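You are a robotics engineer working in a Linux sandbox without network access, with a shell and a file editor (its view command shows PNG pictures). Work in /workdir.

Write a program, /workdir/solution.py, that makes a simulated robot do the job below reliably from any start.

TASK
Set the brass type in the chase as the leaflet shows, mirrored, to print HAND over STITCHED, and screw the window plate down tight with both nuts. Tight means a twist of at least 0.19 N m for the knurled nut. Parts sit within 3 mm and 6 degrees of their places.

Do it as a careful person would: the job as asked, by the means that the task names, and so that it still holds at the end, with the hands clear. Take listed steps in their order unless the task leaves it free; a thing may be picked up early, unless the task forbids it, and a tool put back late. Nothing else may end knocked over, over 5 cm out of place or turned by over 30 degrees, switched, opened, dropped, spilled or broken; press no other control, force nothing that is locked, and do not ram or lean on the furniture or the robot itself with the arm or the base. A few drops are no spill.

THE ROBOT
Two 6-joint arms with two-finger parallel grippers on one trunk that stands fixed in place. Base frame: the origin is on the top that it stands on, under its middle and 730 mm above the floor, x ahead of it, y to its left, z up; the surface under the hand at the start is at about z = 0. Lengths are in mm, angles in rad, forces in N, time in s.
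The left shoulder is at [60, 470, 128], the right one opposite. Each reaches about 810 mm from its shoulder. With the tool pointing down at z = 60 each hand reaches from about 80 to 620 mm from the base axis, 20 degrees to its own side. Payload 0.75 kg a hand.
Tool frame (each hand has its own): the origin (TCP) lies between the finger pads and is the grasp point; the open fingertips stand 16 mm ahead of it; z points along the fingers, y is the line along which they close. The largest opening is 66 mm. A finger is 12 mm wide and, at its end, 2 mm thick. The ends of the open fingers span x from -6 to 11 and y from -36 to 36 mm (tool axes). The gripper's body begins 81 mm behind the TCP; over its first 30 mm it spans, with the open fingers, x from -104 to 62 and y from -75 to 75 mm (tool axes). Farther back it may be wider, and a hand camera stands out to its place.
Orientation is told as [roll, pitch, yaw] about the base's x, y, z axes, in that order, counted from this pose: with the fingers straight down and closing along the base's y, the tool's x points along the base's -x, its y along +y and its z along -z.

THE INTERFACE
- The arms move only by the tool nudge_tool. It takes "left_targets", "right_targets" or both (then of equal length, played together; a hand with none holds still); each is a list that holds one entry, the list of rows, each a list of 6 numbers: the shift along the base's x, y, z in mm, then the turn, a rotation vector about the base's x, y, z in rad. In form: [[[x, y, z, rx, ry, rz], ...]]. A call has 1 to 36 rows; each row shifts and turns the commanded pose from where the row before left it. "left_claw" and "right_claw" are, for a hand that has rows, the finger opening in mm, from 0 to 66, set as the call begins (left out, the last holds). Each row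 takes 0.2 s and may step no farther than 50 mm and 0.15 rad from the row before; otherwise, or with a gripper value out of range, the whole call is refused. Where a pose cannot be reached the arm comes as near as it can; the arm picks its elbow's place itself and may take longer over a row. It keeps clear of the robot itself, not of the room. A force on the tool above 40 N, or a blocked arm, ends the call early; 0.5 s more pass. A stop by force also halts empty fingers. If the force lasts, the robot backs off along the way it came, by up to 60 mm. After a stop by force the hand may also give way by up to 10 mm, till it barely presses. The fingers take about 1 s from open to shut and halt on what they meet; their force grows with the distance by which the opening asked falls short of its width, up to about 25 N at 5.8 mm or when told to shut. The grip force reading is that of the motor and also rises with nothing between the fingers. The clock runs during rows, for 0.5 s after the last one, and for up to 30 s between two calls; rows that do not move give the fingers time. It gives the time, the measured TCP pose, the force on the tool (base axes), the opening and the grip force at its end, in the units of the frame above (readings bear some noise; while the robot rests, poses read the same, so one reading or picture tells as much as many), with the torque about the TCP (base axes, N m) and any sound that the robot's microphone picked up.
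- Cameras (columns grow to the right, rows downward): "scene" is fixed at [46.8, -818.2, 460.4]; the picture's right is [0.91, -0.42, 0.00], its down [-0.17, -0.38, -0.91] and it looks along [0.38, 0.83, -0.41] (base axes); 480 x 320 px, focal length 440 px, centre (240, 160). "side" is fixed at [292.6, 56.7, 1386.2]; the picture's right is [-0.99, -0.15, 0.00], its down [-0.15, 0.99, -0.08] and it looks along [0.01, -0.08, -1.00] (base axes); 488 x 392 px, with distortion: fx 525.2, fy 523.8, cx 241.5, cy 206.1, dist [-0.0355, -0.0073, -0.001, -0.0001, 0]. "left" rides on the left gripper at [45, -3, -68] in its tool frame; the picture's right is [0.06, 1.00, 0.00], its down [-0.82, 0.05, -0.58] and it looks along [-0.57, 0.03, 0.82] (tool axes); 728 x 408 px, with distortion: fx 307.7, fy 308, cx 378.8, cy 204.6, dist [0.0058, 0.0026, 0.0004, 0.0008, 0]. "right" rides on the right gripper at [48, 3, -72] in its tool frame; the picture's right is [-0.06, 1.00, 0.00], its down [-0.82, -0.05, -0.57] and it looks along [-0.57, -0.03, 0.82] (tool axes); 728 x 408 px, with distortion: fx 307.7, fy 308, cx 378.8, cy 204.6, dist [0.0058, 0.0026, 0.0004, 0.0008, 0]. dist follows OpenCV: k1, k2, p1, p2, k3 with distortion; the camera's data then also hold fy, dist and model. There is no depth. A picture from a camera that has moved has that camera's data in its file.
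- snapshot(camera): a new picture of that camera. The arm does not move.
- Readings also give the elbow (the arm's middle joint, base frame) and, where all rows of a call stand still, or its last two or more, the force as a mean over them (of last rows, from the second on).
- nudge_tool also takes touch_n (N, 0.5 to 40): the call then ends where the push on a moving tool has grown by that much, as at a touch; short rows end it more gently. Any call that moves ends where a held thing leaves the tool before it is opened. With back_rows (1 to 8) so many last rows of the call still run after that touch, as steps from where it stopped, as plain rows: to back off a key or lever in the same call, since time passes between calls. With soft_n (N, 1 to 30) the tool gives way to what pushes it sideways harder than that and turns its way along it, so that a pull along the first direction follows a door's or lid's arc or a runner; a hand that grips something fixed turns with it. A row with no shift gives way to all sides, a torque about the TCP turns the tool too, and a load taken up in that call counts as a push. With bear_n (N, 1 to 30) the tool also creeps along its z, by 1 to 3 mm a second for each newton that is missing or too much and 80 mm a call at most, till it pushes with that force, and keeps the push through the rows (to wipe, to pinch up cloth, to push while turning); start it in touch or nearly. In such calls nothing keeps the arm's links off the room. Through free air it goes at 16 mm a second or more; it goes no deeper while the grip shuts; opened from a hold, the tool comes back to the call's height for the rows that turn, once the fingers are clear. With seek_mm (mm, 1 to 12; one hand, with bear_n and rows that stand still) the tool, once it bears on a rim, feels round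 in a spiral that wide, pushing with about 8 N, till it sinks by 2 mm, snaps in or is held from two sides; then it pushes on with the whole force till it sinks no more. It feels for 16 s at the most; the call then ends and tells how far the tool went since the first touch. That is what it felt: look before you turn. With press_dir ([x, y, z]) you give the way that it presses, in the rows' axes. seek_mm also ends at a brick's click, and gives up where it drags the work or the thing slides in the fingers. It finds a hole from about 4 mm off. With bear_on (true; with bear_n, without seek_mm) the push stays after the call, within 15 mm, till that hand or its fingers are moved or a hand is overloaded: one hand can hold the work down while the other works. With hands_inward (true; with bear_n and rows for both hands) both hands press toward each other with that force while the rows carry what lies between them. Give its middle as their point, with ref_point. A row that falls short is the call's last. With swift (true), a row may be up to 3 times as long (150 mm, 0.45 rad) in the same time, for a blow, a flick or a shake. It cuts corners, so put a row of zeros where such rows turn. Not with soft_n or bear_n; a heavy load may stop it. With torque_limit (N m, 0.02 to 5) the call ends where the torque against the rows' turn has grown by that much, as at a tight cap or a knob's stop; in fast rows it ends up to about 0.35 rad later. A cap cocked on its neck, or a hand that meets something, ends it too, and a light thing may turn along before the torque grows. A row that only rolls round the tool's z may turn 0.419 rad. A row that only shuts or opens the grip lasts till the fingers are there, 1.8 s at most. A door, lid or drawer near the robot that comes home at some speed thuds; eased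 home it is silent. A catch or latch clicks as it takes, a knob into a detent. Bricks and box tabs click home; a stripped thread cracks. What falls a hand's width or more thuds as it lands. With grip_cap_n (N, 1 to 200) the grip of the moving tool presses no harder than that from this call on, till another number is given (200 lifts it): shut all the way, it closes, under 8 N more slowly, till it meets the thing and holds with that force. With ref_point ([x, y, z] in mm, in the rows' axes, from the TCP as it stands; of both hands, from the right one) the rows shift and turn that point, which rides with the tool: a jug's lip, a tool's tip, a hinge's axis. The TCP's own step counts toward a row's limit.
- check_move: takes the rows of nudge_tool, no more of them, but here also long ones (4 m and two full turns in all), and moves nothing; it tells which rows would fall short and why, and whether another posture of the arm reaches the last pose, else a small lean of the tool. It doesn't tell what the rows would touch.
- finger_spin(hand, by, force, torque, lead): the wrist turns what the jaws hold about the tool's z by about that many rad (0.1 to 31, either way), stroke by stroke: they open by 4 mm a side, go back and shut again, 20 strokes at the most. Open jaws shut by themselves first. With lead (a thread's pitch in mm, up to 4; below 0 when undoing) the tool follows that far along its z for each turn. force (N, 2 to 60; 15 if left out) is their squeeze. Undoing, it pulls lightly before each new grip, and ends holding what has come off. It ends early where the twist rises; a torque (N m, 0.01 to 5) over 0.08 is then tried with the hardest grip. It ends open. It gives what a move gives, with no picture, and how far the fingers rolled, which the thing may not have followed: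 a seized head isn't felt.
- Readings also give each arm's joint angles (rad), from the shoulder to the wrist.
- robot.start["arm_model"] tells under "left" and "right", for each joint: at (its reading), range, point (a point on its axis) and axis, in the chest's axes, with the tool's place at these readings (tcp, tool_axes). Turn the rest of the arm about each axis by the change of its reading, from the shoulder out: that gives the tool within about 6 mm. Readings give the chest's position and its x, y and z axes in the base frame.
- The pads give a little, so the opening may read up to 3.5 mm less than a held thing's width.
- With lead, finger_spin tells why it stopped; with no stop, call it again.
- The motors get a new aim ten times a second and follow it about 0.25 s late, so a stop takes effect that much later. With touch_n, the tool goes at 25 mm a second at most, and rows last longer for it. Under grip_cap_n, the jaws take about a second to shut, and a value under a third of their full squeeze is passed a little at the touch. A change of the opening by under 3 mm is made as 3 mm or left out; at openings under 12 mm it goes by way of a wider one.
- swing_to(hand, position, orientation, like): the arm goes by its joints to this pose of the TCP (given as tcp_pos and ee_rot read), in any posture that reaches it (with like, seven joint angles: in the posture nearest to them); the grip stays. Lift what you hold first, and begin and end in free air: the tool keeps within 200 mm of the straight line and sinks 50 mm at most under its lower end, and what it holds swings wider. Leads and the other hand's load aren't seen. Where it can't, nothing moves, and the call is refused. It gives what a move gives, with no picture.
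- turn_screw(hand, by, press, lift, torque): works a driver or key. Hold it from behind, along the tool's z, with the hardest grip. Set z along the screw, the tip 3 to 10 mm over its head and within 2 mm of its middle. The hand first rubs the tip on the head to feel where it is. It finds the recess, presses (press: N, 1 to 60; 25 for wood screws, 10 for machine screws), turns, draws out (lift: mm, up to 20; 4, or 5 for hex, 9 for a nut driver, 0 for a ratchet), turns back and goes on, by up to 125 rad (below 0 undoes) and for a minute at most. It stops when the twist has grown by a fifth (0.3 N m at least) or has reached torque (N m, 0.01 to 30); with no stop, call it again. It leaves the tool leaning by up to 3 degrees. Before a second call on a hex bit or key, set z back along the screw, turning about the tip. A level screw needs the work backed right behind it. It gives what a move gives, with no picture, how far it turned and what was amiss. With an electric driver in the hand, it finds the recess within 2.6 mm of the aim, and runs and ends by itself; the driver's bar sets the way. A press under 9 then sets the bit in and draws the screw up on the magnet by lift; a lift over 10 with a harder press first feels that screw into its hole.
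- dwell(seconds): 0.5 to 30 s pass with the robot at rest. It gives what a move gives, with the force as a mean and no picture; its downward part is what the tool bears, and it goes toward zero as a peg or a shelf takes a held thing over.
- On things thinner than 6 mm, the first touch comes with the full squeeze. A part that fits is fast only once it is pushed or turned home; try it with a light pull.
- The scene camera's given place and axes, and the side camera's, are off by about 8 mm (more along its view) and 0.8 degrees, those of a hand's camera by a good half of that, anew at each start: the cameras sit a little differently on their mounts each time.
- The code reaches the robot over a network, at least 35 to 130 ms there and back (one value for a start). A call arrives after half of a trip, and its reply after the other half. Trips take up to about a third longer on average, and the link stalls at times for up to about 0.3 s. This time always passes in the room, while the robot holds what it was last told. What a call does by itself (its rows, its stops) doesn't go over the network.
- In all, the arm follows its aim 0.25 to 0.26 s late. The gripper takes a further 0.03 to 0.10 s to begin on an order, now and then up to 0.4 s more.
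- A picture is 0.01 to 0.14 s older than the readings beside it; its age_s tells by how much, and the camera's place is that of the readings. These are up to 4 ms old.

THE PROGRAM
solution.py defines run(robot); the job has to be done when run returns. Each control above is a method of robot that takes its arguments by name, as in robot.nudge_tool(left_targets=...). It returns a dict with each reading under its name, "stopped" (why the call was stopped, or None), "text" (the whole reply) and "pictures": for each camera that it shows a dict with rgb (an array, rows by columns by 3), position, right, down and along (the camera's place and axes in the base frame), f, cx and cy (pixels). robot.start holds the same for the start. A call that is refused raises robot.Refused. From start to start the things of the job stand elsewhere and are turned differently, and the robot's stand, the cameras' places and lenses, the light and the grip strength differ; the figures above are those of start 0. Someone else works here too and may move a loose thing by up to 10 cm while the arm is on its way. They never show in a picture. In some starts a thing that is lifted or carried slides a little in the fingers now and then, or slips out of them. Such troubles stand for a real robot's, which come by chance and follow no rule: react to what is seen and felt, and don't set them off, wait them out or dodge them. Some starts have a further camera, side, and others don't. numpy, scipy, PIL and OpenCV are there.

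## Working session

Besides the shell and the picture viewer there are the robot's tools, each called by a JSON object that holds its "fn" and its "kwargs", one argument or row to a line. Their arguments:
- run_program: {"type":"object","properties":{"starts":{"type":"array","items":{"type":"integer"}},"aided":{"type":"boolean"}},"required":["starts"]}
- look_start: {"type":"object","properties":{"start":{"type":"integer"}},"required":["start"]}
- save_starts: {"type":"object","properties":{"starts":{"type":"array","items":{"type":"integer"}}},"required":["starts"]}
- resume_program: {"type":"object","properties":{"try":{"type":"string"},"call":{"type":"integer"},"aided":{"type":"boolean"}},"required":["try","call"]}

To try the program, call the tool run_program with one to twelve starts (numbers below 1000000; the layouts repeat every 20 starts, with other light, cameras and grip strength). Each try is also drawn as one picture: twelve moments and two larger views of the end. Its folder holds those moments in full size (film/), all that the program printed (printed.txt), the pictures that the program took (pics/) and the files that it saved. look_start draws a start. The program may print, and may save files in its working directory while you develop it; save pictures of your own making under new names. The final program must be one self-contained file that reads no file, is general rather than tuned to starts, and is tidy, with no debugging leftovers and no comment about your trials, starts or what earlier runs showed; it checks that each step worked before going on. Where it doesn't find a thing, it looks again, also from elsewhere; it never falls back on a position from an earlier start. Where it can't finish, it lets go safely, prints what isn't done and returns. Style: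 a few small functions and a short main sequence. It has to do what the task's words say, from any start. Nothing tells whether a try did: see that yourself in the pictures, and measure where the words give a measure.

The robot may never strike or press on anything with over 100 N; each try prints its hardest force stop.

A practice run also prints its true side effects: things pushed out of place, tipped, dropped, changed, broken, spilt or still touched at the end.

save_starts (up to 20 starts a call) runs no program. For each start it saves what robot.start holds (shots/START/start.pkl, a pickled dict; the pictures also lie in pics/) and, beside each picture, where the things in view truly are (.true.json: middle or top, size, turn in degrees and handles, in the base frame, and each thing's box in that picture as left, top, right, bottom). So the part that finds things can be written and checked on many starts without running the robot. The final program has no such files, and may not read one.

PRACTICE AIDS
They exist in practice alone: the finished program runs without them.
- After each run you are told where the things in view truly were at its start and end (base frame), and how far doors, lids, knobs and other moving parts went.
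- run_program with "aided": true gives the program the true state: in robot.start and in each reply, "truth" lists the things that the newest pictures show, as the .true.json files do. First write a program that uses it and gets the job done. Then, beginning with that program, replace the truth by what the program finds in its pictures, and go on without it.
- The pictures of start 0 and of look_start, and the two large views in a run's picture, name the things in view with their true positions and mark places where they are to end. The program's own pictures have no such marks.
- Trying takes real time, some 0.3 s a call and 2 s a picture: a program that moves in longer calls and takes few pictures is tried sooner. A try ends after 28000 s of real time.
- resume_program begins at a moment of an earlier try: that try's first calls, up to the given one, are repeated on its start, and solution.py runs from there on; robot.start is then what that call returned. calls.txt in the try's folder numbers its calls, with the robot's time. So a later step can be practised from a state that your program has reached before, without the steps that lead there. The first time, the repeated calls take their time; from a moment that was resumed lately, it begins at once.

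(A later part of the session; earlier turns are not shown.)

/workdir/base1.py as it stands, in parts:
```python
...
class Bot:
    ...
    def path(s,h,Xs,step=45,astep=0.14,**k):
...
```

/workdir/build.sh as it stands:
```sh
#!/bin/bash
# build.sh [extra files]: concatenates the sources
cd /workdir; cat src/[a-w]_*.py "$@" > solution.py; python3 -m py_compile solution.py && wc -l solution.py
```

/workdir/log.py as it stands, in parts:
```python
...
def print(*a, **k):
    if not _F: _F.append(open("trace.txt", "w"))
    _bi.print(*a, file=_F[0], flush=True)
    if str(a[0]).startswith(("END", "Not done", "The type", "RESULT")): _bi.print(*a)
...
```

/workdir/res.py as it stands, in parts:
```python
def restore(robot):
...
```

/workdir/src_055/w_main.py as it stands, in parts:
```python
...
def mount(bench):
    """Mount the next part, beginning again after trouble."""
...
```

View /workdir/view/a.png

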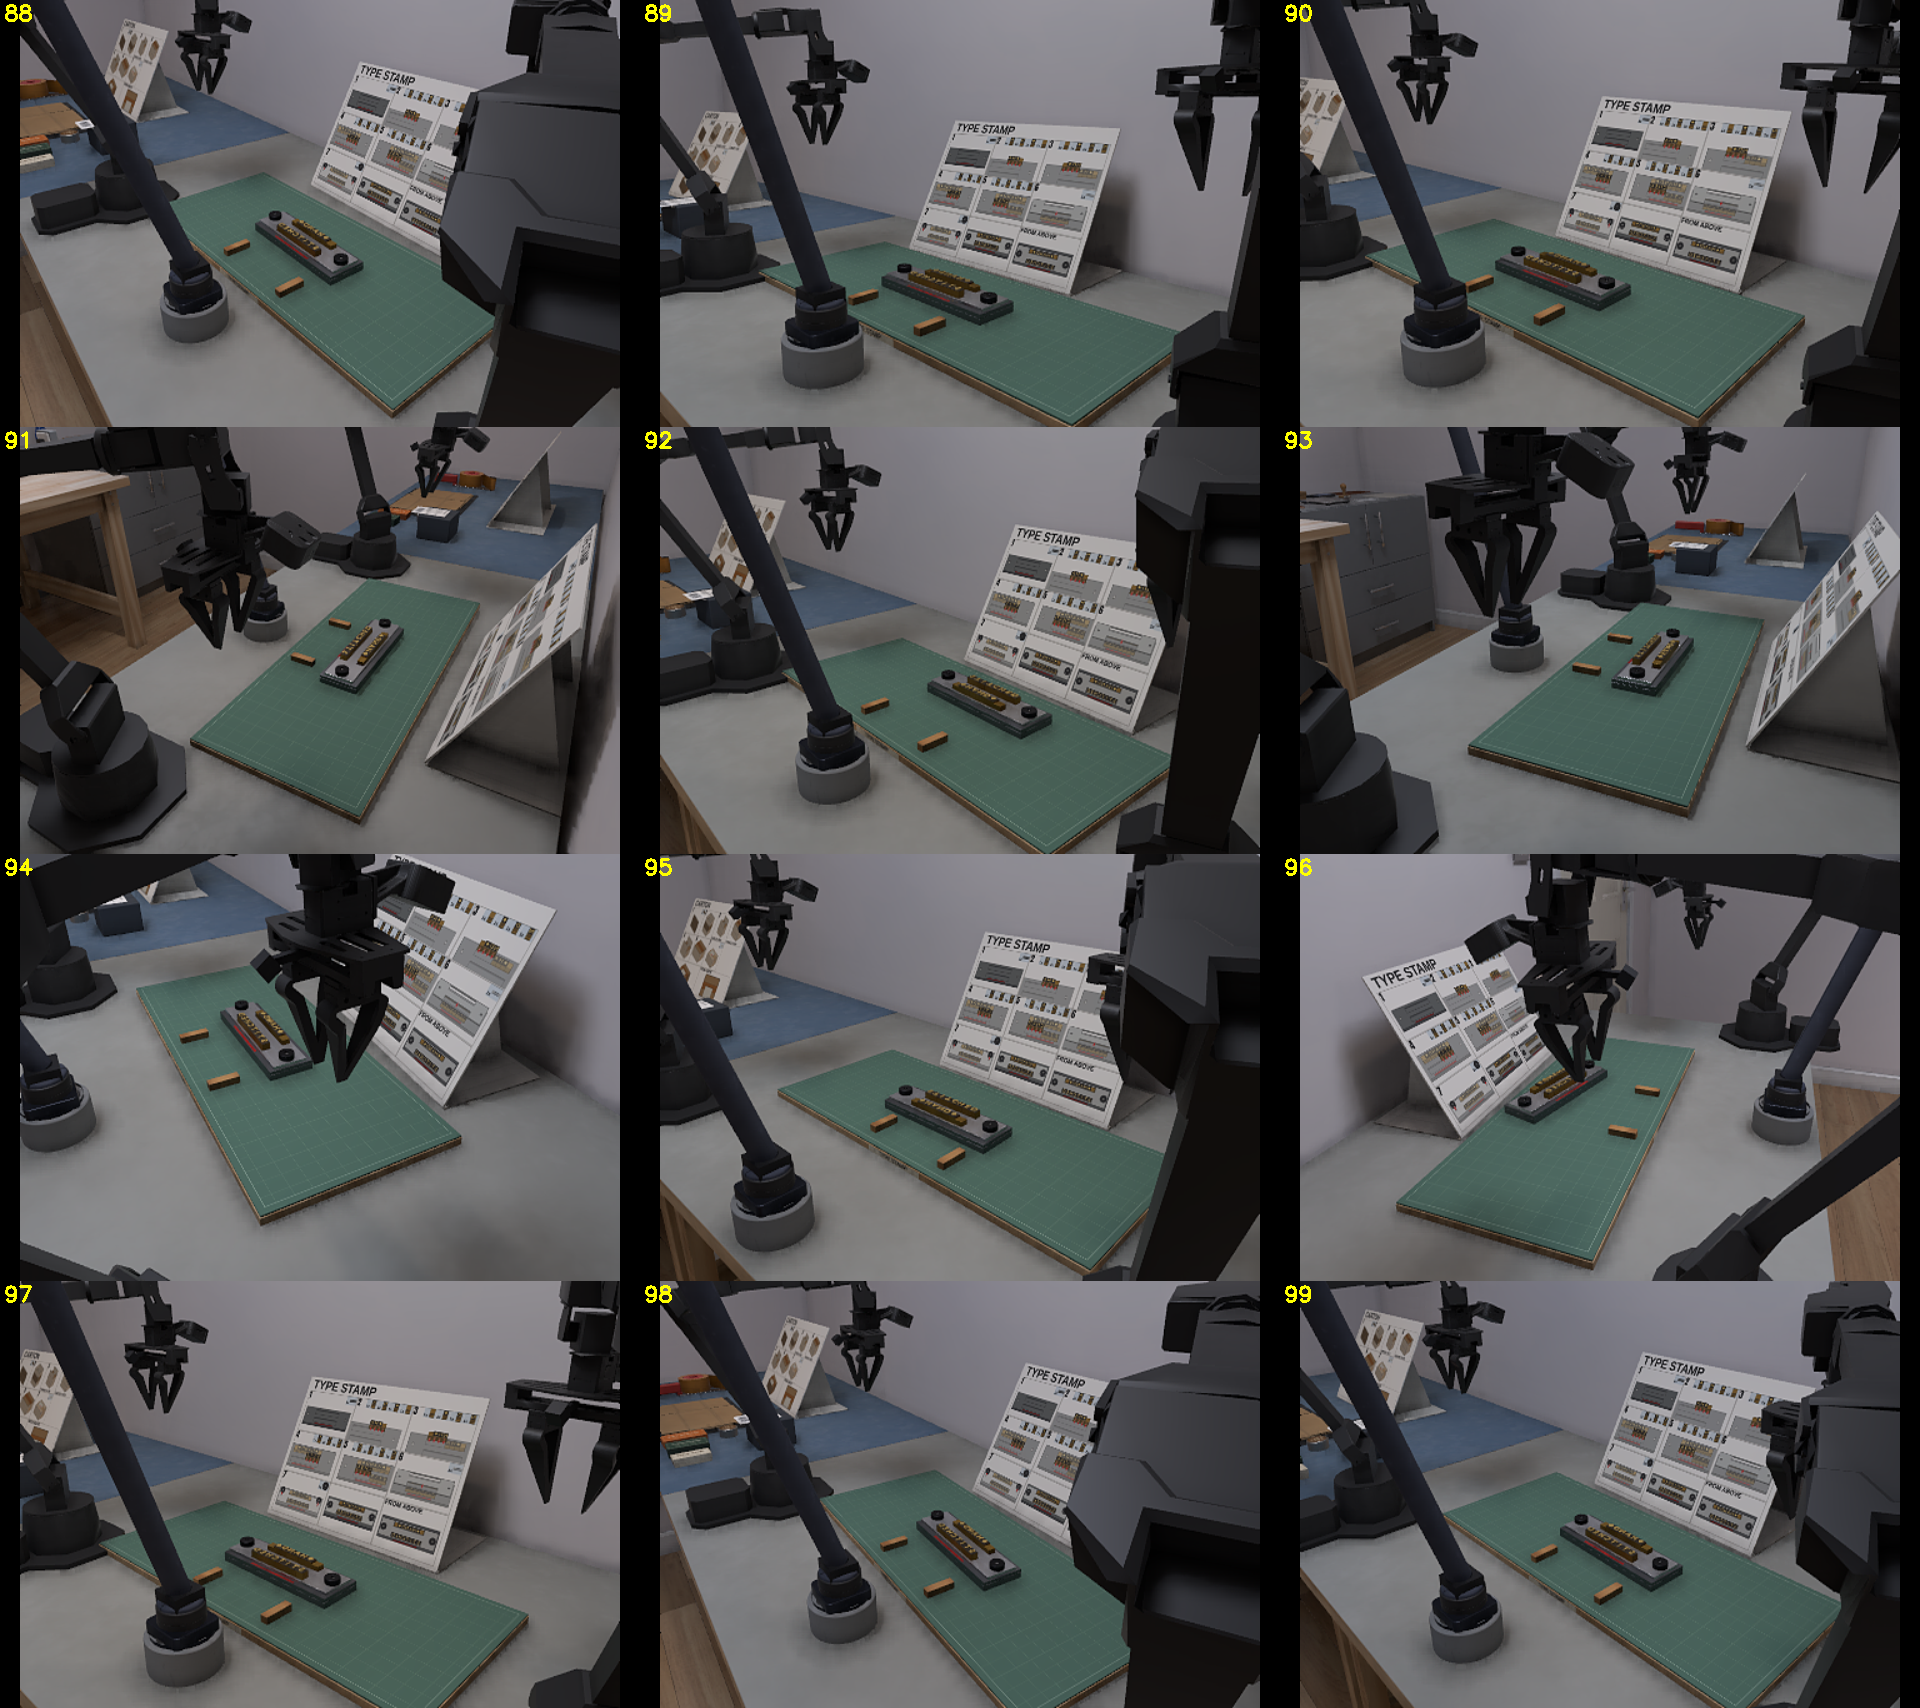

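```bash
cd /workdir && cat > shut.py <<'E'
import cv2, glob, os, numpy as np
T=[]
for s in range(88,100):
    fs=sorted((int(os.path.basename(f).split('_')[0]),f) for f in glob.glob(f'runs/055_start{s}/pics/*.png'))
    for n,f in fs:
        if not n: continue
        im=cv2.imread(f); g=im.max(2).astype(float); ref=np.median(g[8:110])
        rows=g[185:260,330:440]>0.42*ref
        if rows.sum(1).mean()<14:
            t=cv2.resize(np.clip(im[40:300,260:500]*(110/ref),0,255).astype(np.uint8),None,fx=.5,fy=.5,interpolation=cv2.INTER_AREA); cv2.putText(t,f'{s}:{n}',(2,12),0,.45,(0,255,255),1); T.append(t)
print(len(T))
T=T[:192]
while len(T)%16: T.append(T[0]*0)
cv2.imwrite('view/a.png',np.vstack([np.hstack(T[i:i+16]) for i in range(0,len(T),16)]))
f=sorted(glob.glob('runs/055_start96/pics/*.png'),key=lambda f:int(os.path.basename(f).split('_')[0]))
cv2.imwrite('view/b.png',np.hstack([cv2.resize(cv2.imread(x),None,fx=.55,fy=.55) for x in (f[-22],f[-17],f[-12],f[-1])]))
E
./py shut.py
cat > x15.py <<'E'
CAP = 400
def main(robot):
    global _T0
    _T0 = _time.time()
    bench = restore(robot)
    _travel = bench.arm.travel
    def stay(*a, **k):
        del bench.arm.travel
    bench.arm.travel = stay
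    bench.seat_in_doubt = True
    try:
        while bench.count < 6: mount(bench)
    except Unfinished as e: print("END", e, bench.count)
    finally:
        print("RESULT count", bench.count, "setbacks", bench.setbacks)
E
./build.sh log.py res.py x15.py
```

```text
46
1968 solution.py
```

View /workdir/view/a.png

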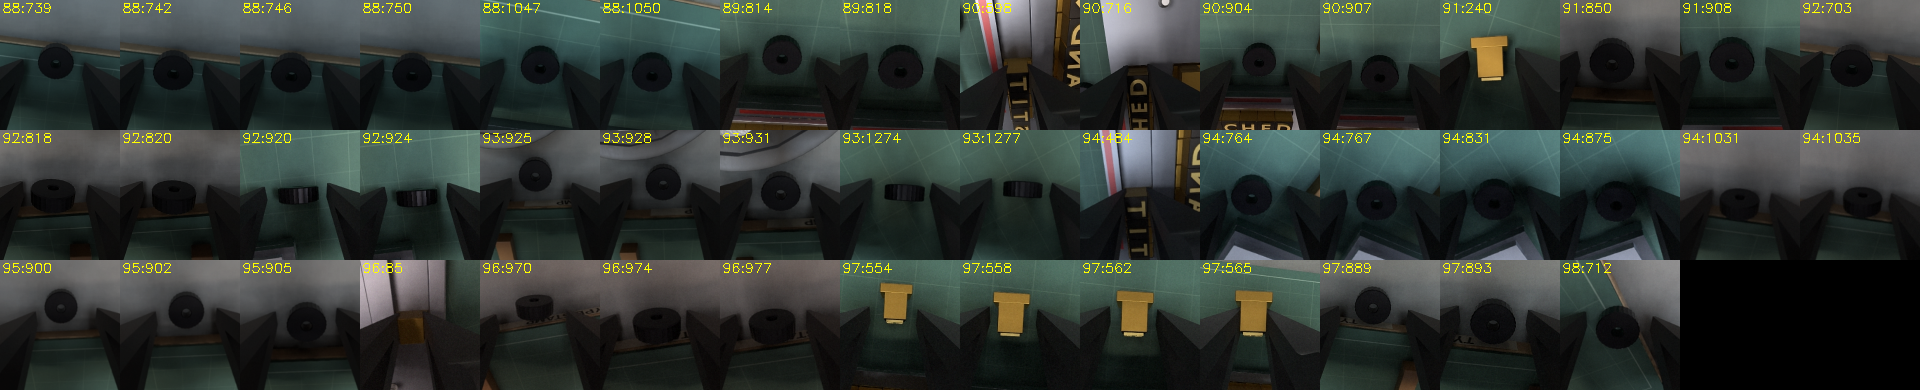

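View /workdir/view/b.png

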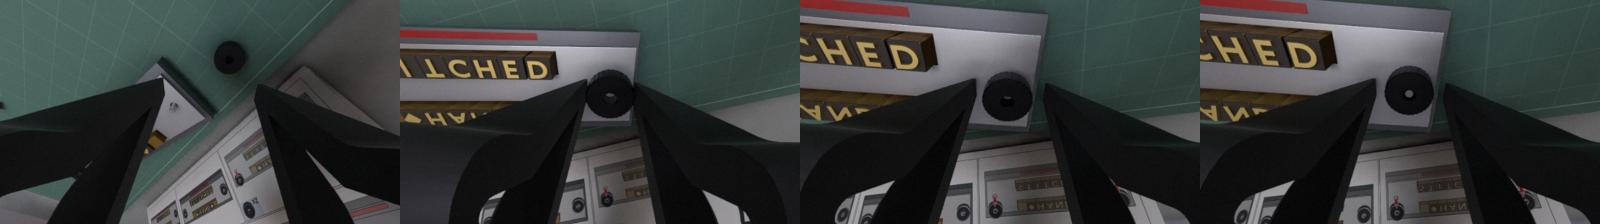

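{"fn": "resume_program", "kwargs": {
  "try": "051_start76",
  "call": 308,
  "aided": true
}}

```text
start 76: the program ran to its end; ended at 423 s after 90 calls; force stops 0; side effects: none; picture: runs/056_start76/film.png
truly, at the start (base frame, mm): type chase middle [425.0, 28.0, 29.0], turned -106.0 degrees; letter a block middle [413.0, 364.0, 27.0], turned 27.0 degrees; letter c block middle [483.0, 296.0, 27.0], turned -76.0 degrees; letter d block middle [316.0, 158.0, 27.0], turned 68.0 degrees; letter d block middle [356.0, 203.0, 27.0], turned -83.0 degrees; letter e block middle [452.0, 378.0, 27.0], turned -31.0 degrees; letter h block middle [394.0, 317.0, 27.0], turned -135.0 degrees; letter h block middle [296.0, 251.0, 27.0], turned -162.0 degrees; letter i block middle [315.0, 25.0, 27.0], turned -119.0 degrees; letter n block middle [382.0, -165.0, 27.0], turned 35.0 degrees; letter s block middle [469.0, -128.0, 27.0], turned -46.0 degrees; letter t block middle [387.0, -246.0, 27.0], turned -52.0 degrees; letter t block middle [373.0, -291.0, 27.0], turned -58.0 degrees; blank spacing block middle [425.0, -127.0, 25.0], turned 23.0 degrees; blank spacing block middle [325.0, -164.0, 25.0], turned -90.0 degrees; lozenge block middle [430.0, -252.0, 27.0], turned -128.0 degrees
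truly, at the end (base frame, mm): type chase middle [429.0, 25.0, 29.0], turned -106.0 degrees; letter a block middle [443.0, 12.0, 37.0], turned -106.0 degrees; letter c block middle [483.0, 296.0, 27.0], turned -76.0 degrees; letter d block middle [316.0, 158.0, 27.0], turned 68.0 degrees; letter d block middle [452.0, 42.0, 37.0], turned -107.0 degrees; letter e block middle [452.0, 378.0, 27.0], turned -31.0 degrees; letter h block middle [394.0, 317.0, 27.0], turned -135.0 degrees; letter h block middle [439.0, -2.0, 37.0], turned 74.0 degrees; letter i block middle [315.0, 25.0, 27.0], turned -119.0 degrees; letter n block middle [448.0, 27.0, 37.0], turned 73.0 degrees; letter s block middle [469.0, -128.0, 27.0], turned -46.0 degrees; letter t block middle [387.0, -246.0, 27.0], turned -52.0 degrees; letter t block middle [373.0, -291.0, 27.0], turned -58.0 degrees; blank spacing block middle [431.0, -31.0, 35.0], turned -106.0 degrees; blank spacing block middle [325.0, -164.0, 25.0], turned -90.0 degrees; lozenge block middle [430.0, -252.0, 27.0], turned -128.0 degrees
RESULT count 6 setbacks 1
END t=423 calls 67 views 27 real 146 cpu 10 mem 237
```

```bash
cd /workdir && cp solution_055.py solution.py && cmp solution.py runs/055_start99/solution.py && echo "solution.py = the tried build"; cut -c1-170 $(ls -d runs/05[6-9]_start76 | tail -1)/trace.txt | grep -v "^    v"
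```

```text
solution.py = the tried build
restored 5 left ['D [356 203  30 -83] 1.00']
== D 5  t=337 view 0 real 2 cpu 1
   FALLEN IN False v0
  sight v1 N [ 452   38   34 -106] 1.00 -> N [ 450   38   26 -108] 0.78
  pick left skew 0.0 cost 1.16 direct 1 lean None op 28 x [-2.7 -8.2  5. ] z [1.5 4.7 8.7]
   held v6 op 13.0 off [-0.6 -0.4 -0.3  1.4  0.4  1.1]
   IN PLACE True [-0.3 -0.  -0.3  0.  -0.3  0.3] q 0.79/133
== D 5  t=371 view 12 real 63 cpu 5
  sight v12 D [356 203  30 -83] 1.00 -> None
  SEARCH ['D', '?'] near [356. 203.  30.] view 13
  sight v14 D [385 108  17 -30] 0.84 -> D [380  93  25 -32] 0.93
  pick left skew 0.0 cost 0.65 direct 1 lean None op 28 x [ 7.7 -5.1  3.9] z [-3.6  1.5  9.2]
   held v21 op 13.0 off [ 0.2 -0.1  2.  -0.4 -0.7  0. ]
   IN PLACE True [-0.1 -0.4 -0.3 -0.6 -1.1 -0.2] q 0.73/124
RESULT count 6 setbacks 1
END t=423 calls 67 views 27 real 146 cpu 10 mem 237
```

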